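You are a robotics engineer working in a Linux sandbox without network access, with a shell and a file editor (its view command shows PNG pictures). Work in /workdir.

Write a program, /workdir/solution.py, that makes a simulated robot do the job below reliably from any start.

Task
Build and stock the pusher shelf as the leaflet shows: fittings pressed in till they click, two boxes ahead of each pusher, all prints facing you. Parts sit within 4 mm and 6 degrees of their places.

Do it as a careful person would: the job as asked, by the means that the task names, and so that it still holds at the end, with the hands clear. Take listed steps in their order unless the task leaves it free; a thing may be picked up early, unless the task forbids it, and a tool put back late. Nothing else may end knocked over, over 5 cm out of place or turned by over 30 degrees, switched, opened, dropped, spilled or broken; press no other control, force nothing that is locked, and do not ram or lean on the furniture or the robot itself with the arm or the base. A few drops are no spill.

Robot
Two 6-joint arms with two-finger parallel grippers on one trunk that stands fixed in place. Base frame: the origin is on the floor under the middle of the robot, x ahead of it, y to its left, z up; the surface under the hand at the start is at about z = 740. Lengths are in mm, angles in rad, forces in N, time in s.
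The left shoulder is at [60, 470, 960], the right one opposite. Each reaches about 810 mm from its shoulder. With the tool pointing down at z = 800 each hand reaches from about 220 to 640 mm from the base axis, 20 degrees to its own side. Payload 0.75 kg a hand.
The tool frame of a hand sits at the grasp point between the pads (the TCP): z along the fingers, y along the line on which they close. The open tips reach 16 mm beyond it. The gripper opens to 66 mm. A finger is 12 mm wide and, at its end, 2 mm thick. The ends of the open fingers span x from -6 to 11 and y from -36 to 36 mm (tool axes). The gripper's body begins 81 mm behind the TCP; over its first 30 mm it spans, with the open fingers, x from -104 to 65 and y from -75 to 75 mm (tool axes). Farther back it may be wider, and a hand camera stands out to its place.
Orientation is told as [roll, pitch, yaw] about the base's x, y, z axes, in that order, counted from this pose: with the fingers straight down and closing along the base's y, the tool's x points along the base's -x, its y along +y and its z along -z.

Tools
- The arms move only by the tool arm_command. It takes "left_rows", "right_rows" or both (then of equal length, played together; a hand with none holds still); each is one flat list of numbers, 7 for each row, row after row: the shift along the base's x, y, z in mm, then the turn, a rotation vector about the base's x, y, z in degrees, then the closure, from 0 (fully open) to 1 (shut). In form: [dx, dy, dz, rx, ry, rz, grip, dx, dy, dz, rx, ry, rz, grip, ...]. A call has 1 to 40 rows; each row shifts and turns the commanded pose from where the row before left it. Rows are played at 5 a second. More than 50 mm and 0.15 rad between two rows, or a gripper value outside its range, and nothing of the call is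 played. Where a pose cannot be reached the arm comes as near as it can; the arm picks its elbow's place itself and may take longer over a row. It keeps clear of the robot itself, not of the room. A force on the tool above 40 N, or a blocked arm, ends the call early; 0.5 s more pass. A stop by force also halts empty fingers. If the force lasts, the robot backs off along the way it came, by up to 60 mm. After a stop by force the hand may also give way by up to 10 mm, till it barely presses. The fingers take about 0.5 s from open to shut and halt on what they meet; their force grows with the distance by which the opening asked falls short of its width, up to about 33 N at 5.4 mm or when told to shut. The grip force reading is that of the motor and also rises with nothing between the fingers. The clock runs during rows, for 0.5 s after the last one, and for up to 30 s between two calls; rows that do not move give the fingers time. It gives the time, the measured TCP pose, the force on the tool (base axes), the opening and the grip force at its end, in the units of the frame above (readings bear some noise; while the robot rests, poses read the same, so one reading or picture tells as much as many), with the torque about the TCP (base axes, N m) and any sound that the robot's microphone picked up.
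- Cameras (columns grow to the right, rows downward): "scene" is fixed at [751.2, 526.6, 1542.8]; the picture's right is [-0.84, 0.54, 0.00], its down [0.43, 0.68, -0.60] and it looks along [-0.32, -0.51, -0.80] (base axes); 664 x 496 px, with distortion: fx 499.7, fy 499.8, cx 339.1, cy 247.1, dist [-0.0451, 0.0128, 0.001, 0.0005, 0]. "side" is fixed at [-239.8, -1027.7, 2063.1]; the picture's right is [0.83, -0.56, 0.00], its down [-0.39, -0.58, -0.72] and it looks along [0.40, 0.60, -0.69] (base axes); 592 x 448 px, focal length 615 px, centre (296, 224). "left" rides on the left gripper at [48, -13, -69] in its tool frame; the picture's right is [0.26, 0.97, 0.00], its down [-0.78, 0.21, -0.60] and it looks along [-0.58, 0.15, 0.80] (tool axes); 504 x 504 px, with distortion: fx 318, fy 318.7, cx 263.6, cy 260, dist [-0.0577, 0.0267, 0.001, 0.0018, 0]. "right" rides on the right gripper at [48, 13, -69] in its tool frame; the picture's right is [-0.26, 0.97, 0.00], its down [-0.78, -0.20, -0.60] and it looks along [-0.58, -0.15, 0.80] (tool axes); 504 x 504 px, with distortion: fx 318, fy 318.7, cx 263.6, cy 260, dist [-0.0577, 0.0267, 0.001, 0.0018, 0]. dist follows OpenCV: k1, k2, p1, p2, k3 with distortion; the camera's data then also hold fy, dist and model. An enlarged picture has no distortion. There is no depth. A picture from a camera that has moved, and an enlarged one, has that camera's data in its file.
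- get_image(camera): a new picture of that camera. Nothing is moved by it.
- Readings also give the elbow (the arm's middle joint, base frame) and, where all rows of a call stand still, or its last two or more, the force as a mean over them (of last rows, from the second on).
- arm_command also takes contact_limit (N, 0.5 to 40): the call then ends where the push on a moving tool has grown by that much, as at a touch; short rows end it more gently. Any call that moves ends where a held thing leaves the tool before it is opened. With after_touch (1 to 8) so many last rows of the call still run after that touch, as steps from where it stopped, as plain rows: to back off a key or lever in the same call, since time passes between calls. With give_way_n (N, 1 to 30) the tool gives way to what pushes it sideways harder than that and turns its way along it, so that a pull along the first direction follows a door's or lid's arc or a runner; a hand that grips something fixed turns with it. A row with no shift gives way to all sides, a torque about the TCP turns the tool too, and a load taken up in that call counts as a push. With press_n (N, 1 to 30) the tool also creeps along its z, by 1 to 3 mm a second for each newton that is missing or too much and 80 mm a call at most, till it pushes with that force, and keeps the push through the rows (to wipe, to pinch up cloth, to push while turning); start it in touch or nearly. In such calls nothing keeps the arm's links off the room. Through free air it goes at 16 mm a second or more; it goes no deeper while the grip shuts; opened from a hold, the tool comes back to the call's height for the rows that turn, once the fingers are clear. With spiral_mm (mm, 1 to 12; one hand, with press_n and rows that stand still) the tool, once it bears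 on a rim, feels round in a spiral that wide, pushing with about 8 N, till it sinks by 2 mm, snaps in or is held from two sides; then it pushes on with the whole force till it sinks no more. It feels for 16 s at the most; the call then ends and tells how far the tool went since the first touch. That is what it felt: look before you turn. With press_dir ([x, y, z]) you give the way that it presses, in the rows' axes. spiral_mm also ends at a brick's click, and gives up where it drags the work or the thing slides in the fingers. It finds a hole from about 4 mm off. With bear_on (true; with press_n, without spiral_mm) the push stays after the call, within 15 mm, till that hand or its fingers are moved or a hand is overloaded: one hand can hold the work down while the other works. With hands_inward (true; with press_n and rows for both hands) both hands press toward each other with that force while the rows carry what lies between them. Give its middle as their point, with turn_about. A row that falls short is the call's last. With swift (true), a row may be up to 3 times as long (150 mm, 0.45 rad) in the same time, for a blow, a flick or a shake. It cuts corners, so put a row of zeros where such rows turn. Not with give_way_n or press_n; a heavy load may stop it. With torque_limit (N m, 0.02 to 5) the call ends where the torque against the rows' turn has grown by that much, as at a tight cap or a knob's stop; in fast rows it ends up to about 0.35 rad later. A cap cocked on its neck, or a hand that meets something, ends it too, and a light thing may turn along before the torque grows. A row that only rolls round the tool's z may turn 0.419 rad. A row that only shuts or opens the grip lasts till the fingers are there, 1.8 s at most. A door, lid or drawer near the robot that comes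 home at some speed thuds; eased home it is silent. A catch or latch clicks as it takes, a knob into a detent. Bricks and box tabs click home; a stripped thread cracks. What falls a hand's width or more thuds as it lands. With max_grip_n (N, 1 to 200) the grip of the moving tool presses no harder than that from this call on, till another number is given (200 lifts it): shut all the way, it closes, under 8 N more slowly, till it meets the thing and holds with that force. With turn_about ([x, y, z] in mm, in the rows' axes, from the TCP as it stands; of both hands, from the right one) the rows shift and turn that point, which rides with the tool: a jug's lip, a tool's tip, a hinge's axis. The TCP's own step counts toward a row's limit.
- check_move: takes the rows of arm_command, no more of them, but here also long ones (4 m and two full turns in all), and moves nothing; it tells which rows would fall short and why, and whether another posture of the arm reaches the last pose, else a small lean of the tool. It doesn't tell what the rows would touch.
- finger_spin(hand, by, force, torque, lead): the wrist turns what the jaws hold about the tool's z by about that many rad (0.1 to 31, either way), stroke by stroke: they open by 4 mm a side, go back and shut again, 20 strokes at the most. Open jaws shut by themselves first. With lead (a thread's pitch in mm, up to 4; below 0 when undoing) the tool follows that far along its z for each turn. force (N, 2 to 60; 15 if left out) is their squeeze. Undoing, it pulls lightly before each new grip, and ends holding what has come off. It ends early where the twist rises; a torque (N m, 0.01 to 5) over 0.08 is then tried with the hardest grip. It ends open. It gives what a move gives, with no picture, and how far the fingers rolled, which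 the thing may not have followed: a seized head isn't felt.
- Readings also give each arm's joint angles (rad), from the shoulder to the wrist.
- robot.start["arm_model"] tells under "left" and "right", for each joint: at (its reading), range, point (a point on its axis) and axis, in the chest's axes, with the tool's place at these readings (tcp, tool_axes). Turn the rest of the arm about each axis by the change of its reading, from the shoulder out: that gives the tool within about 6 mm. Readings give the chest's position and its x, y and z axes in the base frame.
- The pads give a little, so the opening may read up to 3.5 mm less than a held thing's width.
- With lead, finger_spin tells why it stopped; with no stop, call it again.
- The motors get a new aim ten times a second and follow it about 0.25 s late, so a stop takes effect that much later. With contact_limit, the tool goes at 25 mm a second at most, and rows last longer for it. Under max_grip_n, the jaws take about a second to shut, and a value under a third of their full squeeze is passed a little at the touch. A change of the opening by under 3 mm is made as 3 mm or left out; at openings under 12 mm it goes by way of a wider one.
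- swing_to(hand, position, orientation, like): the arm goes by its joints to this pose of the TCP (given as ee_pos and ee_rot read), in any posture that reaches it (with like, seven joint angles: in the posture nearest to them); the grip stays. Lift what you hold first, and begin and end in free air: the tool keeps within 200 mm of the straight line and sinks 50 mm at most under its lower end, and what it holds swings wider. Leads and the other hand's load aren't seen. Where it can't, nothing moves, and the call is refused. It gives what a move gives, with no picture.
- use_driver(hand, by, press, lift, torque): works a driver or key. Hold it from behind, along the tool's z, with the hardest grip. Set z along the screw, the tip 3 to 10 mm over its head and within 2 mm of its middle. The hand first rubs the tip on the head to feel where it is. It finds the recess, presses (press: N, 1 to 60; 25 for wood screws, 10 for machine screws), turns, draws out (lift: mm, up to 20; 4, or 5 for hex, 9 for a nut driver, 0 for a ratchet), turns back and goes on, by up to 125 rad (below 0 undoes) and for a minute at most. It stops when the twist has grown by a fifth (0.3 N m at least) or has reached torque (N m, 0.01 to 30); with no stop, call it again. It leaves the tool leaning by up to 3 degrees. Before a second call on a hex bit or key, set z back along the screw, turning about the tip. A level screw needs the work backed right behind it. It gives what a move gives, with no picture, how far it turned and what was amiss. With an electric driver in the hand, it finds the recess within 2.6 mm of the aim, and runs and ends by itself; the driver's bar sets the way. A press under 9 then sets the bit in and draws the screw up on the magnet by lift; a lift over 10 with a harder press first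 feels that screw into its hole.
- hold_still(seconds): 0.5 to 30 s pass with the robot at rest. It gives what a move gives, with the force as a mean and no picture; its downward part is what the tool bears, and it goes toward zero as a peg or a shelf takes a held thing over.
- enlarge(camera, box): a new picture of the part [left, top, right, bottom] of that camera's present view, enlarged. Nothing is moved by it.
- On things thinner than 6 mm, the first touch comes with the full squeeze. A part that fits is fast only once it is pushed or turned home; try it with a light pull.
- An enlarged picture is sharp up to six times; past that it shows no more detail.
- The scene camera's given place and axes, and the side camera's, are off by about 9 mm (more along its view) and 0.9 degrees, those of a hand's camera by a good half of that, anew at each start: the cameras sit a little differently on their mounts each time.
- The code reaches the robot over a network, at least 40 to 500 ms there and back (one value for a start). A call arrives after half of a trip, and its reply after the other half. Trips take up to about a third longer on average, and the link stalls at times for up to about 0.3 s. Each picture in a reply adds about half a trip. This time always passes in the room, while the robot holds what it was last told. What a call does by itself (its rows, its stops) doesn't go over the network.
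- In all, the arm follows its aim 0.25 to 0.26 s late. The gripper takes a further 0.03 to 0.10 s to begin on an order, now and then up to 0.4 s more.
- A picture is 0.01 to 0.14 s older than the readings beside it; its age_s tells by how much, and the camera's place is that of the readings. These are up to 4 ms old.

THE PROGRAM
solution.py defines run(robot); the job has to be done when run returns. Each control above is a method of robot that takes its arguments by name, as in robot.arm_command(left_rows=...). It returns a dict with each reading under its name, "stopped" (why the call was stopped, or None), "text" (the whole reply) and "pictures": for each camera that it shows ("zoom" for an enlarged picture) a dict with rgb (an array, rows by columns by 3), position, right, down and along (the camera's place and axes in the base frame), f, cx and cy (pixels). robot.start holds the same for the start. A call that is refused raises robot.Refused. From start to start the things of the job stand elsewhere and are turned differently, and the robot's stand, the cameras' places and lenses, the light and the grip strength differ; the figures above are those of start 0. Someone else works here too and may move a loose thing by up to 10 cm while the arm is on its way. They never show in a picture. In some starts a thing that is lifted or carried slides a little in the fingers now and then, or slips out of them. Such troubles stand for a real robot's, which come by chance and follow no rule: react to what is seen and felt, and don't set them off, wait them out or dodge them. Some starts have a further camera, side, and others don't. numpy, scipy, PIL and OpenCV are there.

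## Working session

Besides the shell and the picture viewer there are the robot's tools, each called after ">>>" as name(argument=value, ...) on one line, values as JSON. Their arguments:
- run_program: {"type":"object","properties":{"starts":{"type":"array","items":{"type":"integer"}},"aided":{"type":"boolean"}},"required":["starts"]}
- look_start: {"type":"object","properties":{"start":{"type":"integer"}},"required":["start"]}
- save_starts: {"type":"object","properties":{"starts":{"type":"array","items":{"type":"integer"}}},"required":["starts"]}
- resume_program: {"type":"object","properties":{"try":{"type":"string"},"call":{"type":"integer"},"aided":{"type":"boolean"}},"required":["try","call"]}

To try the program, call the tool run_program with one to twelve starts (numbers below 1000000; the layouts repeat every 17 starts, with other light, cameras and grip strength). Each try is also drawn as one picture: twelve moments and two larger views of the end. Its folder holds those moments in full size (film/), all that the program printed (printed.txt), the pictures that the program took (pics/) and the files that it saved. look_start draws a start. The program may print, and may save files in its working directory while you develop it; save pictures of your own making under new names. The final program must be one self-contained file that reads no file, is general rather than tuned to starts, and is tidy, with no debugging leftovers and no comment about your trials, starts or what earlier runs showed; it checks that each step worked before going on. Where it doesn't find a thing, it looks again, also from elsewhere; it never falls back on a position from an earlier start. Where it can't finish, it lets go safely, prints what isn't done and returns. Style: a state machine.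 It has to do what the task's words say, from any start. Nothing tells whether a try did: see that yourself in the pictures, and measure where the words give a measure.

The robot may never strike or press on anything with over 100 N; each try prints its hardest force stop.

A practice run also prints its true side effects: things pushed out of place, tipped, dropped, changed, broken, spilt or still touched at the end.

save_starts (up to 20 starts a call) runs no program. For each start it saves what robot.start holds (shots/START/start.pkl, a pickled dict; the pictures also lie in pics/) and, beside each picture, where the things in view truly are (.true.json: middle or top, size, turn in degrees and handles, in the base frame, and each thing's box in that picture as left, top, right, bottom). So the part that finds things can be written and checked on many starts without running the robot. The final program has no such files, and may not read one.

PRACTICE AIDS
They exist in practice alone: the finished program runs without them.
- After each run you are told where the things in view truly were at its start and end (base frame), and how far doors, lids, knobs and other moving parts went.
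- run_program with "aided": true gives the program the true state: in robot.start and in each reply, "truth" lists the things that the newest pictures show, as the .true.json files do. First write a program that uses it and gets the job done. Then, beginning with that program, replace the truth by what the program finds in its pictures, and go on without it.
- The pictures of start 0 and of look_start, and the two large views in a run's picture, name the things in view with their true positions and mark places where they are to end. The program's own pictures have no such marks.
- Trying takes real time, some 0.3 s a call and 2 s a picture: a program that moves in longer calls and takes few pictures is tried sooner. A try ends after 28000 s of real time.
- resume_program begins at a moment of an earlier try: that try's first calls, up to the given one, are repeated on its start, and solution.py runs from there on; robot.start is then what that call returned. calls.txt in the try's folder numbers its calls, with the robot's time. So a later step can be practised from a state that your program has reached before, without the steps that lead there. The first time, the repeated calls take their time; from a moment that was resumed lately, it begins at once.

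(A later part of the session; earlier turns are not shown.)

>>> run_program(starts=[131,132,133,134,135,136,137,138,139,140,141,142])

```text
start 131: the program ran to its end; ended at 1726 s after 938 calls; force stops 0; side effects: none; picture: runs/058_start131/film.png
truly, at the start (base frame, mm): pusher shelf deck middle [529.0, -1.0, 748.0], turned -180.0 degrees; eye cream box middle [385.0, 262.0, 781.0], turned 113.0 degrees; eye cream box middle [359.0, -299.0, 781.0], turned 92.0 degrees; neck cream box middle [446.0, 219.0, 781.0], turned -63.0 degrees; neck cream box middle [377.0, -159.0, 781.0], turned 77.0 degrees; hand cream box middle [315.0, 301.0, 781.0], turned -172.0 degrees; hand cream box middle [306.0, -98.0, 781.0], turned 141.0 degrees; price strip middle [308.0, 113.0, 764.0], turned -84.0 degrees; lane divider middle [366.0, 381.0, 745.0], turned 102.0 degrees; lane divider middle [558.0, 247.0, 745.0], turned 70.0 degrees; lane divider middle [571.0, 145.0, 745.0], turned -88.0 degrees; lane divider middle [595.0, 352.0, 745.0], turned 86.0 degrees; front fence middle [347.0, 117.0, 771.0], turned -84.0 degrees; pusher track middle [529.0, -132.0, 750.0], turned -96.0 degrees; pusher track middle [497.0, -217.0, 750.0], turned -116.0 degrees; pusher track middle [471.0, -303.0, 750.0], turned -91.0 degrees
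truly, at the end (base frame, mm): pusher shelf deck middle [499.0, -103.0, 748.0], turned -87.0 degrees; eye cream box middle [442.0, -35.0, 801.0], turned -87.0 degrees; eye cream box middle [470.0, -34.0, 801.0], turned -87.0 degrees; neck cream box middle [446.0, -93.0, 801.0], turned -87.0 degrees; neck cream box middle [474.0, -89.0, 801.0], turned -87.0 degrees; hand cream box middle [449.0, -148.0, 801.0], turned -87.0 degrees; hand cream box middle [477.0, -145.0, 801.0], turned -87.0 degrees; price strip middle [417.0, -93.0, 764.0], turned -87.0 degrees; lane divider middle [502.0, -4.0, 773.0], turned -87.0 degrees; lane divider middle [512.0, -172.0, 773.0], turned -87.0 degrees; lane divider middle [509.0, -116.0, 773.0], turned -87.0 degrees; lane divider middle [506.0, -60.0, 773.0], turned 93.0 degrees; front fence middle [430.0, -93.0, 773.0], turned -87.0 degrees; pusher track middle [510.0, -144.0, 762.0], turned -87.0 degrees; pusher track middle [507.0, -88.0, 762.0], turned -87.0 degrees; pusher track middle [504.0, -32.0, 762.0], turned -87.0 degrees
The right track is in.
The middle track is in.
The left track is in.
The divider 1 is in.
The divider 2 is in.
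The divider 3 is in.
The divider 4 is in.
The fence is in.
The first teal box is in.
The second teal box is in.
The first purple box is in.
The second purple box is in.
The first orange box is in.
The second orange box is in.
The price strip is in.
The flag is in.
The shelf is built and stocked.

start 132: the program ran to its end; ended at 1728 s after 979 calls; force stops 0; side effects: none; picture: runs/058_start132/film.png
truly, at the start (base frame, mm): pusher shelf deck middle [524.0, 28.0, 748.0], turned -90.0 degrees; eye cream box middle [394.0, 300.0, 781.0], turned -17.0 degrees; eye cream box middle [477.0, -146.0, 781.0], turned 49.0 degrees; neck cream box middle [329.0, 379.0, 781.0], turned -11.0 degrees; neck cream box middle [346.0, -163.0, 781.0], turned -122.0 degrees; hand cream box middle [400.0, 377.0, 781.0], turned 6.0 degrees; hand cream box middle [370.0, -253.0, 781.0], turned -92.0 degrees; price strip middle [286.0, 49.0, 764.0], turned -91.0 degrees; lane divider middle [592.0, 191.0, 762.0], turned -72.0 degrees; lane divider middle [347.0, 208.0, 745.0], turned 111.0 degrees; lane divider middle [517.0, 286.0, 762.0], turned -112.0 degrees; lane divider middle [722.0, 341.0, 745.0], turned -80.0 degrees; front fence middle [326.0, 48.0, 771.0], turned -91.0 degrees; pusher track middle [590.0, -153.0, 750.0], turned 84.0 degrees; pusher track middle [578.0, -227.0, 750.0], turned -89.0 degrees; pusher track middle [473.0, -309.0, 750.0], turned -67.0 degrees
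truly, at the end (base frame, mm): pusher shelf deck middle [484.0, -81.0, 748.0], turned -90.0 degrees; eye cream box middle [431.0, -14.0, 801.0], turned -90.0 degrees; eye cream box middle [459.0, -12.0, 801.0], turned -90.0 degrees; neck cream box middle [431.0, -67.0, 801.0], turned -90.0 degrees; neck cream box middle [459.0, -65.0, 801.0], turned -90.0 degrees; hand cream box middle [431.0, -123.0, 801.0], turned -90.0 degrees; hand cream box middle [459.0, -124.0, 801.0], turned -90.0 degrees; price strip middle [403.0, -68.0, 764.0], turned -90.0 degrees; lane divider middle [493.0, -151.0, 773.0], turned 90.0 degrees; lane divider middle [493.0, 17.0, 773.0], turned 90.0 degrees; lane divider middle [493.0, -95.0, 773.0], turned -90.0 degrees; lane divider middle [493.0, -39.0, 773.0], turned -90.0 degrees; front fence middle [415.0, -67.0, 773.0], turned -90.0 degrees; pusher track middle [493.0, -11.0, 762.0], turned -90.0 degrees; pusher track middle [493.0, -123.0, 762.0], turned -90.0 degrees; pusher track middle [493.0, -67.0, 762.0], turned -90.0 degrees
Trouble: the track is not where it was
The right track is in.
The middle track is in.
The left track is in.
The divider 3 is in.
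The divider 4 is in.
The divider 1 is in.
The divider 2 is in.
The fence is in.
The first teal box is in.
The second teal box is in.
The first purple box is in.
The second purple box is in.
The first orange box is in.
The second orange box is in.
The price strip is in.
The flag is in.
The shelf is built and stocked.

start 133: the program ran to its end; ended at 2209 s after 1138 calls; force stops 0; side effects: none; picture: runs/058_start133/film.png
truly, at the start (base frame, mm): pusher shelf deck middle [601.0, 80.0, 748.0], turned -146.0 degrees; eye cream box middle [477.0, 416.0, 781.0], turned -91.0 degrees; eye cream box middle [366.0, -208.0, 781.0], turned -149.0 degrees; neck cream box middle [391.0, 411.0, 781.0], turned 127.0 degrees; neck cream box middle [351.0, -67.0, 781.0], turned 157.0 degrees; hand cream box middle [396.0, 293.0, 781.0], turned -96.0 degrees; hand cream box middle [416.0, -153.0, 781.0], turned -1.0 degrees; price strip middle [341.0, 151.0, 764.0], turned -88.0 degrees; lane divider middle [581.0, 245.0, 762.0], turned -90.0 degrees; lane divider middle [669.0, 300.0, 745.0], turned 104.0 degrees; lane divider middle [501.0, 305.0, 745.0], turned -82.0 degrees; lane divider middle [607.0, 413.0, 745.0], turned 75.0 degrees; front fence middle [381.0, 152.0, 771.0], turned -88.0 degrees; pusher track middle [607.0, -123.0, 750.0], turned -85.0 degrees; pusher track middle [609.0, -181.0, 750.0], turned 92.0 degrees; pusher track middle [611.0, -289.0, 751.0], turned -55.0 degrees
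truly, at the end (base frame, mm): pusher shelf deck middle [536.0, -150.0, 748.0], turned -88.0 degrees; eye cream box middle [508.0, -79.0, 801.0], turned -88.0 degrees; eye cream box middle [480.0, -82.0, 801.0], turned -88.0 degrees; neck cream box middle [482.0, -140.0, 801.0], turned -88.0 degrees; neck cream box middle [510.0, -137.0, 801.0], turned -88.0 degrees; hand cream box middle [484.0, -195.0, 801.0], turned -88.0 degrees; hand cream box middle [512.0, -194.0, 801.0], turned -88.0 degrees; price strip middle [454.0, -139.0, 764.0], turned -88.0 degrees; lane divider middle [546.0, -220.0, 773.0], turned 92.0 degrees; lane divider middle [545.0, -164.0, 773.0], turned 92.0 degrees; lane divider middle [541.0, -52.0, 773.0], turned -88.0 degrees; lane divider middle [543.0, -108.0, 773.0], turned 92.0 degrees; front fence middle [466.0, -139.0, 773.0], turned -88.0 degrees; pusher track middle [542.0, -80.0, 762.0], turned -88.0 degrees; pusher track middle [545.0, -192.0, 762.0], turned -88.0 degrees; pusher track middle [544.0, -136.0, 762.0], turned -88.0 degrees
Trouble: the track is not where it was
Trouble: the right track does not go in
The right track is in.
The middle track is in.
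The left track is in.
The divider 4 is in.
The divider 1 is in.
The divider 2 is in.
The divider 3 is in.
The fence is in.
The first teal box is in.
The second teal box is in.
The first purple box is in.
The second purple box is in.
The first orange box is in.
The second orange box is in.
The price strip is in.
The flag is in.
The shelf is built and stocked.

start 134: the program ran to its end; ended at 2776 s after 1338 calls; force stops 0; side effects: none; picture: runs/058_start134/film.png
truly, at the start (base frame, mm): pusher shelf deck middle [545.0, 51.0, 748.0], turned -96.0 degrees; eye cream box middle [348.0, 386.0, 781.0], turned 127.0 degrees; eye cream box middle [377.0, -259.0, 781.0], turned 63.0 degrees; neck cream box middle [410.0, 313.0, 781.0], turned 97.0 degrees; neck cream box middle [445.0, -124.0, 781.0], turned -149.0 degrees; hand cream box middle [347.0, 290.0, 781.0], turned 55.0 degrees; hand cream box middle [406.0, -187.0, 781.0], turned -156.0 degrees; price strip middle [350.0, 87.0, 764.0], turned -92.0 degrees; lane divider middle [575.0, 207.0, 762.0], turned -86.0 degrees; lane divider middle [581.0, 241.0, 762.0], turned -90.0 degrees; lane divider middle [546.0, 297.0, 745.0], turned 112.0 degrees; lane divider middle [521.0, 392.0, 745.0], turned 103.0 degrees; front fence middle [390.0, 86.0, 771.0], turned -92.0 degrees; pusher track middle [573.0, -132.0, 750.0], turned -94.0 degrees; pusher track middle [609.0, -199.0, 750.0], turned -97.0 degrees; pusher track middle [475.0, -325.0, 751.0], turned 152.0 degrees
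truly, at the end (base frame, mm): pusher shelf deck middle [523.0, -134.0, 748.0], turned -87.0 degrees; eye cream box middle [466.0, -68.0, 801.0], turned -87.0 degrees; eye cream box middle [494.0, -66.0, 801.0], turned -87.0 degrees; neck cream box middle [469.0, -125.0, 801.0], turned -87.0 degrees; neck cream box middle [497.0, -121.0, 801.0], turned -87.0 degrees; hand cream box middle [472.0, -178.0, 801.0], turned -87.0 degrees; hand cream box middle [500.0, -177.0, 801.0], turned -87.0 degrees; price strip middle [440.0, -124.0, 764.0], turned -87.0 degrees; lane divider middle [535.0, -204.0, 773.0], turned 93.0 degrees; lane divider middle [532.0, -148.0, 773.0], turned -87.0 degrees; lane divider middle [529.0, -92.0, 773.0], turned 93.0 degrees; lane divider middle [525.0, -36.0, 773.0], turned -87.0 degrees; front fence middle [453.0, -124.0, 773.0], turned -87.0 degrees; pusher track middle [527.0, -64.0, 762.0], turned -87.0 degrees; pusher track middle [530.0, -120.0, 762.0], turned -87.0 degrees; pusher track middle [533.0, -176.0, 762.0], turned -86.0 degrees
The right track is in.
Trouble: the middle track does not go in
Trouble: the middle track does not go in
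Trouble: the middle track does not go in
Trouble: the middle track does not go in
Trouble: the track does not get down
The middle track is in.
Trouble: no track is known
Trouble: no track is known
Trouble: no track is known
Trouble: no track is known
Trouble: no track is known
The left track is in.
The divider 1 is in.
The divider 3 is in.
The divider 2 is in.
The divider 4 is in.
The fence is in.
The first teal box is in.
The second teal box is in.
The first purple box is in.
The second purple box is in.
The first orange box is in.
The second orange box is in.
The price strip is in.
The flag is in.
The shelf is built and stocked.

start 135: the program ran to its end; ended at 1718 s after 974 calls; force stops 0; side effects: none; picture: runs/058_start135/film.png
truly, at the start (base frame, mm): pusher shelf deck middle [495.0, 16.0, 748.0], turned -84.0 degrees; eye cream box middle [310.0, 260.0, 781.0], turned 75.0 degrees; eye cream box middle [310.0, -283.0, 781.0], turned 137.0 degrees; neck cream box middle [352.0, 359.0, 781.0], turned 41.0 degrees; neck cream box middle [376.0, -278.0, 781.0], turned -102.0 degrees; hand cream box middle [412.0, 239.0, 781.0], turned 166.0 degrees; hand cream box middle [348.0, -174.0, 781.0], turned -43.0 degrees; price strip middle [300.0, 81.0, 764.0], turned -88.0 degrees; lane divider middle [514.0, 168.0, 762.0], turned -93.0 degrees; lane divider middle [532.0, 214.0, 762.0], turned -90.0 degrees; lane divider middle [622.0, 374.0, 745.0], turned 92.0 degrees; lane divider middle [570.0, 288.0, 745.0], turned 103.0 degrees; front fence middle [340.0, 82.0, 771.0], turned -88.0 degrees; pusher track middle [556.0, -143.0, 750.0], turned -87.0 degrees; pusher track middle [594.0, -196.0, 750.0], turned 88.0 degrees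; pusher track middle [635.0, -266.0, 750.0], turned 105.0 degrees
truly, at the end (base frame, mm): pusher shelf deck middle [475.0, -87.0, 748.0], turned -89.0 degrees; eye cream box middle [420.0, -20.0, 801.0], turned -89.0 degrees; eye cream box middle [448.0, -15.0, 801.0], turned -89.0 degrees; neck cream box middle [422.0, -75.0, 801.0], turned -89.0 degrees; neck cream box middle [450.0, -74.0, 801.0], turned -89.0 degrees; hand cream box middle [423.0, -131.0, 801.0], turned -89.0 degrees; hand cream box middle [451.0, -131.0, 801.0], turned -89.0 degrees; price strip middle [393.0, -74.0, 764.0], turned -89.0 degrees; lane divider middle [485.0, -157.0, 773.0], turned -89.0 degrees; lane divider middle [484.0, -101.0, 773.0], turned 91.0 degrees; lane divider middle [482.0, -45.0, 773.0], turned 91.0 degrees; lane divider middle [481.0, 11.0, 773.0], turned 91.0 degrees; front fence middle [406.0, -74.0, 773.0], turned -89.0 degrees; pusher track middle [484.0, -129.0, 762.0], turned -89.0 degrees; pusher track middle [483.0, -73.0, 762.0], turned -89.0 degrees; pusher track middle [482.0, -17.0, 762.0], turned -89.0 degrees
The right track is not in its seat.
The right track is in.
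The middle track is in.
The left track is in.
The divider 3 is in.
The divider 4 is in.
The divider 1 is in.
The divider 2 is in.
The fence is in.
The first teal box is in.
The second teal box is in.
The first purple box is in.
The second purple box is in.
The first orange box is in.
The second orange box is in.
The price strip is in.
The flag is in.
The shelf is built and stocked.

start 136: the program ran to its end; ended at 1620 s after 940 calls; force stops 0; side effects: none; picture: runs/058_start136/film.png
truly, at the start (base frame, mm): pusher shelf deck middle [493.0, -25.0, 748.0], turned -90.0 degrees; eye cream box middle [364.0, 176.0, 781.0], turned -174.0 degrees; eye cream box middle [455.0, -206.0, 781.0], turned -36.0 degrees; neck cream box middle [609.0, 360.0, 781.0], turned 85.0 degrees; neck cream box middle [392.0, -316.0, 781.0], turned 159.0 degrees; hand cream box middle [335.0, 313.0, 781.0], turned 103.0 degrees; hand cream box middle [294.0, -343.0, 781.0], turned -167.0 degrees; price strip middle [288.0, -48.0, 764.0], turned -84.0 degrees; lane divider middle [557.0, 194.0, 745.0], turned 132.0 degrees; lane divider middle [629.0, 57.0, 745.0], turned -3.0 degrees; lane divider middle [411.0, 274.0, 745.0], turned 162.0 degrees; lane divider middle [533.0, 292.0, 762.0], turned -86.0 degrees; front fence middle [328.0, -44.0, 771.0], turned -84.0 degrees; pusher track middle [585.0, -178.0, 750.0], turned 97.0 degrees; pusher track middle [570.0, -254.0, 750.0], turned -96.0 degrees; pusher track middle [498.0, -364.0, 751.0], turned -155.0 degrees
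truly, at the end (base frame, mm): pusher shelf deck middle [469.0, -94.0, 748.0], turned -89.0 degrees; eye cream box middle [414.0, -24.0, 801.0], turned -89.0 degrees; eye cream box middle [442.0, -23.0, 801.0], turned -89.0 degrees; neck cream box middle [416.0, -80.0, 801.0], turned -89.0 degrees; neck cream box middle [444.0, -80.0, 801.0], turned -89.0 degrees; hand cream box middle [417.0, -137.0, 801.0], turned -89.0 degrees; hand cream box middle [445.0, -137.0, 801.0], turned -89.0 degrees; price strip middle [387.0, -82.0, 764.0], turned -89.0 degrees; lane divider middle [476.0, -52.0, 773.0], turned 92.0 degrees; lane divider middle [479.0, -164.0, 773.0], turned 91.0 degrees; lane divider middle [475.0, 4.0, 773.0], turned 91.0 degrees; lane divider middle [478.0, -108.0, 773.0], turned -89.0 degrees; front fence middle [400.0, -82.0, 773.0], turned -89.0 degrees; pusher track middle [477.0, -80.0, 762.0], turned -89.0 degrees; pusher track middle [476.0, -24.0, 762.0], turned -89.0 degrees; pusher track middle [479.0, -136.0, 762.0], turned -89.0 degrees
The right track is in.
The middle track is in.
The left track is in.
The divider 3 is in.
The divider 1 is in.
The divider 2 is in.
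Trouble: the left arm cannot reach that far
Trouble: the left arm cannot reach that far
The divider 4 is in.
The fence is in.
The first teal box is in.
The second teal box is in.
The first purple box is in.
The second purple box is in.
The first orange box is in.
The second orange box is in.
The price strip is in.
The flag is in.
The shelf is built and stocked.

start 137: the program ran to its end; ended at 2091 s after 1047 calls; force stops 0; side effects: none; picture: runs/058_start137/film.png
truly, at the start (base frame, mm): pusher shelf deck middle [503.0, 118.0, 748.0], turned -88.0 degrees; eye cream box middle [415.0, 391.0, 781.0], turned 82.0 degrees; eye cream box middle [410.0, -163.0, 781.0], turned 177.0 degrees; neck cream box middle [308.0, 331.0, 781.0], turned 152.0 degrees; neck cream box middle [291.0, -79.0, 781.0], turned -126.0 degrees; hand cream box middle [626.0, 361.0, 781.0], turned 167.0 degrees; hand cream box middle [398.0, -114.0, 781.0], turned 2.0 degrees; price strip middle [331.0, 148.0, 764.0], turned -92.0 degrees; lane divider middle [597.0, 297.0, 762.0], turned -91.0 degrees; lane divider middle [644.0, 133.0, 745.0], turned 4.0 degrees; lane divider middle [636.0, 480.0, 745.0], turned 80.0 degrees; lane divider middle [318.0, 461.0, 745.0], turned 54.0 degrees; front fence middle [371.0, 146.0, 771.0], turned -92.0 degrees; pusher track middle [534.0, -51.0, 750.0], turned -98.0 degrees; pusher track middle [586.0, -121.0, 750.0], turned 84.0 degrees; pusher track middle [567.0, -235.0, 751.0], turned -126.0 degrees
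truly, at the end (base frame, mm): pusher shelf deck middle [494.0, -101.0, 748.0], turned -90.0 degrees; eye cream box middle [442.0, -31.0, 801.0], turned -90.0 degrees; eye cream box middle [470.0, -29.0, 801.0], turned -90.0 degrees; neck cream box middle [441.0, -85.0, 801.0], turned -90.0 degrees; neck cream box middle [469.0, -86.0, 801.0], turned -90.0 degrees; hand cream box middle [441.0, -144.0, 801.0], turned -90.0 degrees; hand cream box middle [469.0, -143.0, 801.0], turned -90.0 degrees; price strip middle [413.0, -86.0, 764.0], turned -90.0 degrees; lane divider middle [503.0, -115.0, 773.0], turned 89.0 degrees; lane divider middle [502.0, -171.0, 773.0], turned -90.0 degrees; lane divider middle [503.0, -59.0, 773.0], turned 90.0 degrees; lane divider middle [503.0, -3.0, 773.0], turned -90.0 degrees; front fence middle [425.0, -86.0, 773.0], turned -90.0 degrees; pusher track middle [502.0, -143.0, 762.0], turned -90.0 degrees; pusher track middle [503.0, -31.0, 762.0], turned -90.0 degrees; pusher track middle [503.0, -87.0, 762.0], turned -90.0 degrees
Trouble: the track is not where it was
The right track is in.
The middle track is in.
The left track is in.
The divider 3 is in.
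The divider 1 is in.
The divider 2 is in.
The divider 4 is in.
The fence is in.
The first teal box is in.
The second teal box is in.
The first purple box is in.
The second purple box is in.
The first orange box is in.
The second orange box is in.
The price strip is in.
The flag is in.
The shelf is built and stocked.

start 138: the program ran to its end; ended at 1717 s after 950 calls; force stops 0; side effects: none; picture: runs/058_start138/film.png
truly, at the start (base frame, mm): pusher shelf deck middle [564.0, -88.0, 748.0], turned -179.0 degrees; eye cream box middle [689.0, 229.0, 781.0], turned 90.0 degrees; eye cream box middle [490.0, -354.0, 781.0], turned 37.0 degrees; neck cream box middle [329.0, 235.0, 781.0], turned -15.0 degrees; neck cream box middle [366.0, -291.0, 781.0], turned -84.0 degrees; hand cream box middle [431.0, 305.0, 781.0], turned 48.0 degrees; hand cream box middle [304.0, -256.0, 781.0], turned 12.0 degrees; price strip middle [347.0, -53.0, 764.0], turned -96.0 degrees; lane divider middle [598.0, 121.0, 762.0], turned -97.0 degrees; lane divider middle [345.0, 141.0, 745.0], turned 87.0 degrees; lane divider middle [628.0, 76.0, 762.0], turned -92.0 degrees; lane divider middle [473.0, 214.0, 762.0], turned -88.0 degrees; front fence middle [387.0, -57.0, 771.0], turned -96.0 degrees; pusher track middle [375.0, -406.0, 750.0], turned -64.0 degrees; pusher track middle [518.0, -258.0, 750.0], turned 124.0 degrees; pusher track middle [652.0, -305.0, 750.0], turned 18.0 degrees
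truly, at the end (base frame, mm): pusher shelf deck middle [552.0, -140.0, 748.0], turned -87.0 degrees; eye cream box middle [495.0, -75.0, 801.0], turned -87.0 degrees; eye cream box middle [523.0, -71.0, 801.0], turned -87.0 degrees; neck cream box middle [498.0, -127.0, 801.0], turned -87.0 degrees; neck cream box middle [526.0, -126.0, 801.0], turned -87.0 degrees; hand cream box middle [502.0, -185.0, 801.0], turned -87.0 degrees; hand cream box middle [530.0, -181.0, 801.0], turned -87.0 degrees; price strip middle [471.0, -130.0, 764.0], turned -87.0 degrees; lane divider middle [562.0, -154.0, 773.0], turned 93.0 degrees; lane divider middle [555.0, -42.0, 773.0], turned 93.0 degrees; lane divider middle [558.0, -98.0, 773.0], turned 93.0 degrees; lane divider middle [565.0, -209.0, 773.0], turned -87.0 degrees; front fence middle [483.0, -130.0, 773.0], turned -87.0 degrees; pusher track middle [560.0, -126.0, 762.0], turned -87.0 degrees; pusher track middle [563.0, -182.0, 762.0], turned -87.0 degrees; pusher track middle [557.0, -70.0, 762.0], turned -87.0 degrees
Trouble: the deck is not where it was
The right track is in.
The middle track is in.
Trouble: the track is not where it was
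The left track is in.
The divider 4 is in.
The divider 1 is in.
The divider 3 is in.
The divider 2 is in.
The fence is in.
The first teal box is in.
The second teal box is in.
The first purple box is in.
The second purple box is in.
The first orange box is in.
The second orange box is in.
The price strip is in.
The flag is in.
The shelf is built and stocked.

start 139: the program ran to its end; ended at 1845 s after 980 calls; force stops 0; side effects: none; picture: runs/058_start139/film.png
truly, at the start (base frame, mm): pusher shelf deck middle [551.0, 65.0, 748.0], turned -159.0 degrees; eye cream box middle [345.0, 322.0, 781.0], turned 14.0 degrees; eye cream box middle [269.0, -154.0, 781.0], turned 86.0 degrees; neck cream box middle [277.0, 317.0, 781.0], turned -56.0 degrees; neck cream box middle [318.0, -169.0, 781.0], turned 103.0 degrees; hand cream box middle [282.0, 235.0, 781.0], turned 168.0 degrees; hand cream box middle [270.0, -21.0, 781.0], turned -78.0 degrees; price strip middle [321.0, 55.0, 764.0], turned -90.0 degrees; lane divider middle [570.0, 233.0, 745.0], turned -87.0 degrees; lane divider middle [580.0, 380.0, 745.0], turned 103.0 degrees; lane divider middle [531.0, 287.0, 762.0], turned -90.0 degrees; lane divider middle [455.0, 318.0, 747.0], turned -96.0 degrees; front fence middle [361.0, 55.0, 771.0], turned -90.0 degrees; pusher track middle [497.0, -149.0, 750.0], turned 89.0 degrees; pusher track middle [593.0, -333.0, 751.0], turned 177.0 degrees; pusher track middle [457.0, -327.0, 750.0], turned 97.0 degrees
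truly, at the end (base frame, mm): pusher shelf deck middle [486.0, -93.0, 748.0], turned -87.0 degrees; eye cream box middle [457.0, -22.0, 801.0], turned -87.0 degrees; eye cream box middle [429.0, -27.0, 801.0], turned -87.0 degrees; neck cream box middle [432.0, -81.0, 801.0], turned -87.0 degrees; neck cream box middle [460.0, -78.0, 801.0], turned -87.0 degrees; hand cream box middle [435.0, -138.0, 801.0], turned -87.0 degrees; hand cream box middle [463.0, -138.0, 801.0], turned -87.0 degrees; price strip middle [403.0, -83.0, 764.0], turned -87.0 degrees; lane divider middle [497.0, -163.0, 773.0], turned -87.0 degrees; lane divider middle [489.0, 5.0, 773.0], turned 93.0 degrees; lane divider middle [495.0, -107.0, 773.0], turned -87.0 degrees; lane divider middle [492.0, -51.0, 773.0], turned 93.0 degrees; front fence middle [416.0, -82.0, 773.0], turned -87.0 degrees; pusher track middle [493.0, -79.0, 762.0], turned -87.0 degrees; pusher track middle [491.0, -23.0, 762.0], turned -87.0 degrees; pusher track middle [496.0, -135.0, 762.0], turned -87.0 degrees
The right track is in.
The middle track is in.
The left track is in.
The divider 3 is in.
The divider 1 is in.
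The divider 2 is in.
The divider 4 is in.
The fence is in.
The first teal box is in.
The second teal box is in.
The first purple box is in.
The second purple box is in.
The first orange box is in.
The second orange box is in.
The price strip is in.
The flag is in.
The shelf is built and stocked.

start 140: the program ran to its end; ended at 2012 s after 1038 calls; force stops 0; side effects: none; picture: runs/058_start140/film.png
truly, at the start (base frame, mm): pusher shelf deck middle [564.0, -68.0, 748.0], turned -93.0 degrees; eye cream box middle [314.0, 235.0, 781.0], turned 94.0 degrees; eye cream box middle [295.0, -350.0, 781.0], turned 99.0 degrees; neck cream box middle [438.0, 301.0, 781.0], turned -83.0 degrees; neck cream box middle [367.0, -356.0, 781.0], turned 80.0 degrees; hand cream box middle [518.0, 308.0, 781.0], turned 13.0 degrees; hand cream box middle [329.0, -230.0, 781.0], turned 49.0 degrees; price strip middle [364.0, -16.0, 764.0], turned -83.0 degrees; lane divider middle [408.0, 187.0, 745.0], turned 7.0 degrees; lane divider middle [561.0, 118.0, 762.0], turned -77.0 degrees; lane divider middle [636.0, 254.0, 745.0], turned -2.0 degrees; lane divider middle [525.0, 217.0, 762.0], turned -95.0 degrees; front fence middle [404.0, -11.0, 771.0], turned -83.0 degrees; pusher track middle [495.0, -227.0, 750.0], turned -91.0 degrees; pusher track middle [633.0, -321.0, 750.0], turned 135.0 degrees; pusher track middle [465.0, -427.0, 751.0], turned 160.0 degrees
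truly, at the end (base frame, mm): pusher shelf deck middle [567.0, -162.0, 748.0], turned -91.0 degrees; eye cream box middle [515.0, -93.0, 801.0], turned -91.0 degrees; eye cream box middle [543.0, -94.0, 801.0], turned -91.0 degrees; neck cream box middle [514.0, -147.0, 801.0], turned -91.0 degrees; neck cream box middle [542.0, -148.0, 801.0], turned -91.0 degrees; hand cream box middle [513.0, -204.0, 801.0], turned -91.0 degrees; hand cream box middle [541.0, -206.0, 801.0], turned -91.0 degrees; price strip middle [486.0, -147.0, 764.0], turned -91.0 degrees; lane divider middle [577.0, -64.0, 773.0], turned -91.0 degrees; lane divider middle [575.0, -176.0, 773.0], turned -91.0 degrees; lane divider middle [576.0, -120.0, 773.0], turned 89.0 degrees; lane divider middle [575.0, -232.0, 773.0], turned -91.0 degrees; front fence middle [498.0, -147.0, 773.0], turned -91.0 degrees; pusher track middle [576.0, -148.0, 762.0], turned -91.0 degrees; pusher track middle [576.0, -92.0, 762.0], turned -91.0 degrees; pusher track middle [575.0, -204.0, 762.0], turned -91.0 degrees
Trouble: the track has left the right hand
The right track is not in its seat.
Trouble: the track has left the right hand
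The right track is in.
The middle track is in.
The left track is in.
The divider 4 is in.
The divider 3 is in.
The divider 1 is in.
The divider 2 is in.
The fence is in.
The first teal box is in.
The second teal box is in.
The first purple box is in.
The second purple box is in.
The first orange box is in.
The second orange box is in.
The price strip is in.
The flag is in.
The shelf is built and stocked.

start 141: the program ran to its end; ended at 1750 s after 970 calls; force stops 0; side effects: none; picture: runs/058_start141/film.png
truly, at the start (base frame, mm): pusher shelf deck middle [584.0, 56.0, 748.0], turned -88.0 degrees; eye cream box middle [406.0, 319.0, 781.0], turned -19.0 degrees; eye cream box middle [438.0, -94.0, 781.0], turned -5.0 degrees; neck cream box middle [772.0, 390.0, 781.0], turned -71.0 degrees; neck cream box middle [414.0, -194.0, 781.0], turned 5.0 degrees; hand cream box middle [317.0, 232.0, 781.0], turned -101.0 degrees; hand cream box middle [401.0, -279.0, 781.0], turned -153.0 degrees; price strip middle [394.0, 131.0, 764.0], turned -96.0 degrees; lane divider middle [630.0, 243.0, 745.0], turned -99.0 degrees; lane divider middle [571.0, 367.0, 745.0], turned 18.0 degrees; lane divider middle [439.0, 440.0, 745.0], turned -68.0 degrees; lane divider middle [324.0, 392.0, 745.0], turned -175.0 degrees; front fence middle [434.0, 127.0, 771.0], turned -96.0 degrees; pusher track middle [598.0, -103.0, 750.0], turned -95.0 degrees; pusher track middle [552.0, -171.0, 750.0], turned -87.0 degrees; pusher track middle [571.0, -254.0, 750.0], turned 61.0 degrees
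truly, at the end (base frame, mm): pusher shelf deck middle [563.0, -181.0, 748.0], turned -89.0 degrees; eye cream box middle [509.0, -113.0, 801.0], turned -89.0 degrees; eye cream box middle [537.0, -111.0, 801.0], turned -89.0 degrees; neck cream box middle [510.0, -167.0, 801.0], turned -89.0 degrees; neck cream box middle [538.0, -167.0, 801.0], turned -89.0 degrees; hand cream box middle [510.0, -224.0, 801.0], turned -89.0 degrees; hand cream box middle [538.0, -224.0, 801.0], turned -89.0 degrees; price strip middle [482.0, -168.0, 764.0], turned -89.0 degrees; lane divider middle [572.0, -251.0, 773.0], turned -90.0 degrees; lane divider middle [571.0, -139.0, 773.0], turned 91.0 degrees; lane divider middle [570.0, -83.0, 773.0], turned 91.0 degrees; lane divider middle [572.0, -195.0, 773.0], turned -90.0 degrees; front fence middle [494.0, -168.0, 773.0], turned -89.0 degrees; pusher track middle [572.0, -223.0, 762.0], turned -90.0 degrees; pusher track middle [571.0, -111.0, 762.0], turned -89.0 degrees; pusher track middle [571.0, -167.0, 762.0], turned -89.0 degrees
The right track is in.
The middle track is in.
The left track is in.
The divider 1 is in.
The divider 2 is in.
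The divider 3 is in.
The divider 4 is in.
The fence is in.
The first teal box is in.
The second teal box is in.
The first purple box is in.
The second purple box is in.
The first orange box is in.
The second orange box is in.
The price strip is in.
The flag is in.
The shelf is built and stocked.

start 142: the program ran to its end; ended at 1513 s after 928 calls; force stops 0; side effects: none; picture: runs/058_start142/film.png
truly, at the start (base frame, mm): pusher shelf deck middle [560.0, 13.0, 748.0], turned -88.0 degrees; eye cream box middle [300.0, 296.0, 781.0], turned -141.0 degrees; eye cream box middle [420.0, -206.0, 781.0], turned -93.0 degrees; neck cream box middle [411.0, 285.0, 781.0], turned -31.0 degrees; neck cream box middle [377.0, -276.0, 781.0], turned 145.0 degrees; hand cream box middle [554.0, 402.0, 781.0], turned -21.0 degrees; hand cream box middle [323.0, -190.0, 781.0], turned 148.0 degrees; price strip middle [295.0, 102.0, 764.0], turned -81.0 degrees; lane divider middle [625.0, 241.0, 745.0], turned 1.0 degrees; lane divider middle [463.0, 217.0, 762.0], turned -86.0 degrees; lane divider middle [423.0, 59.0, 745.0], turned 176.0 degrees; lane divider middle [425.0, 353.0, 762.0], turned -89.0 degrees; front fence middle [334.0, 108.0, 771.0], turned -81.0 degrees; pusher track middle [584.0, -155.0, 750.0], turned -86.0 degrees; pusher track middle [548.0, -224.0, 750.0], turned -86.0 degrees; pusher track middle [491.0, -323.0, 751.0], turned 42.0 degrees
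truly, at the end (base frame, mm): pusher shelf deck middle [544.0, -134.0, 748.0], turned -89.0 degrees; eye cream box middle [490.0, -65.0, 801.0], turned -89.0 degrees; eye cream box middle [518.0, -63.0, 801.0], turned -89.0 degrees; neck cream box middle [490.0, -121.0, 801.0], turned -89.0 degrees; neck cream box middle [518.0, -119.0, 801.0], turned -89.0 degrees; hand cream box middle [491.0, -175.0, 801.0], turned -89.0 degrees; hand cream box middle [519.0, -176.0, 801.0], turned -89.0 degrees; price strip middle [462.0, -120.0, 764.0], turned -89.0 degrees; lane divider middle [552.0, -92.0, 773.0], turned 90.0 degrees; lane divider middle [552.0, -148.0, 773.0], turned -90.0 degrees; lane divider middle [551.0, -36.0, 773.0], turned -90.0 degrees; lane divider middle [553.0, -204.0, 773.0], turned 90.0 degrees; front fence middle [474.0, -121.0, 773.0], turned -89.0 degrees; pusher track middle [551.0, -64.0, 762.0], turned -89.0 degrees; pusher track middle [553.0, -176.0, 762.0], turned -89.0 degrees; pusher track middle [552.0, -120.0, 762.0], turned -89.0 degrees
The right track is in.
The middle track is in.
The left track is in.
The divider 4 is in.
The divider 3 is in.
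The divider 1 is in.
The divider 2 is in.
The fence is in.
The first teal box is in.
The second teal box is in.
The first purple box is in.
The second purple box is in.
The first orange box is in.
The second orange box is in.
The price strip is in.
The flag is in.
The shelf is built and stocked.
```

```bash
cd /workdir; export OMP_NUM_THREADS=1 OPENBLAS_NUM_THREADS=1; cat dev/ends.py; python3 dev/ends.py 058; ls runs/058_start134; head -c 1500 runs/058_start134/calls.txt; echo; for s in 131 132 133 134 135 136 137 138 139 140 141 142; do echo $s $(grep -ci -E "click|snap" runs/058_start$s/calls.txt) $(grep -ci -E "thud" runs/058_start$s/calls.txt); done
```

```text
"""ends.py PREFIX : last left-hand picture of each try (the flag check), as a montage tmp/a.png"""
import sys,glob,cv2,numpy as np,os
ims=[]
for d in sorted(sum([glob.glob(f'/workdir/runs/{a}*') for a in sys.argv[1:]],[]),key=lambda d:int(d.split('start')[-1].split('_')[0])):
    fs=sorted(glob.glob(d+'/pics/*_zoom.png'),key=lambda f:int(os.path.basename(f).split('_')[0]))
    im=cv2.imread(fs[-1]);im=(255*(im/255.)**.75).astype(np.uint8);im=cv2.resize(im,(400,400))
    cv2.putText(im,os.path.basename(d)[4:]+' '+os.path.basename(fs[-1])[:-9],(4,16),0,.5,(0,0,255),2);ims.append(im)
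while len(ims)%4: ims.append(ims[0]*0)
cv2.imwrite('/workdir/tmp/a.png',np.vstack([np.hstack(ims[i:i+4]) for i in range(0,len(ims),4)]))
calls.txt
film
film.png
pics
printed.txt
solution.py
1 1.3 s arm_command
2 2.7 s arm_command
3 5.2 s arm_command
4 7.9 s arm_command
5 11.0 s arm_command
6 12.2 s arm_command
7 12.5 s get_image
8 13.9 s arm_command
9 14.2 s get_image
10 17.4 s arm_command
11 18.6 s arm_command
12 19.0 s get_image
13 20.4 s arm_command
14 20.6 s get_image
15 22.1 s arm_command
16 25.8 s arm_command
17 26.1 s get_image
18 28.5 s arm_command
19 28.8 s get_image
20 31.6 s arm_command
21 32.0 s get_image
22 34.6 s arm_command
23 35.0 s get_image
24 38.5 s arm_command
25 38.8 s get_image
26 41.3 s arm_command
27 41.6 s get_image
28 47.2 s arm_command
29 47.5 s get_image
30 50.9 s arm_command
31 52.3 s arm_command
32 55.9 s arm_command
33 56.2 s get_image
34 58.7 s arm_command
35 59.0 s get_image
36 61.8 s arm_command
37 62.1 s get_image
38 64.7 s arm_command
39 65.0 s get_image
40 68.7 s arm_command
41 69.0 s get_image
42 71.4 s arm_command
43 71.7 s get_image
44 77.3 s arm_command
45 77.6 s get_image
46 80.6 s arm_command
47 87.8 s arm_command
48 88.1 s get_image
49 91.4 s arm_command
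50 91.7 s get_image
51 95.3 s arm_command
52 95.7 s get_image
53 99.1 s arm_command
54 99.4 s get_image
55 103.8 s arm_command
56 107.8 s arm_command
57 108.1 s get_image
58 111.2 s arm_command
59 111.6 s get_image
60 114.9 s arm_command
61 115.2 s get_image
62 118.4 s arm_command
63 118.7 s get_image
64 123.0 s arm_command
65 154.2 s arm_command
66 157.7 s arm_command
67 158.0 s get_image
68 159.5 s arm_command
69 161.3 s arm_command
70 161.6 s get_image
71 163.3 s ar
131 0 0
132 0 0
133 0 0
134 0 0
135 0 0
136 0 0
137 0 0
138 0 0
139 0 0
140 0 0
141 0 0
142 0 0
```

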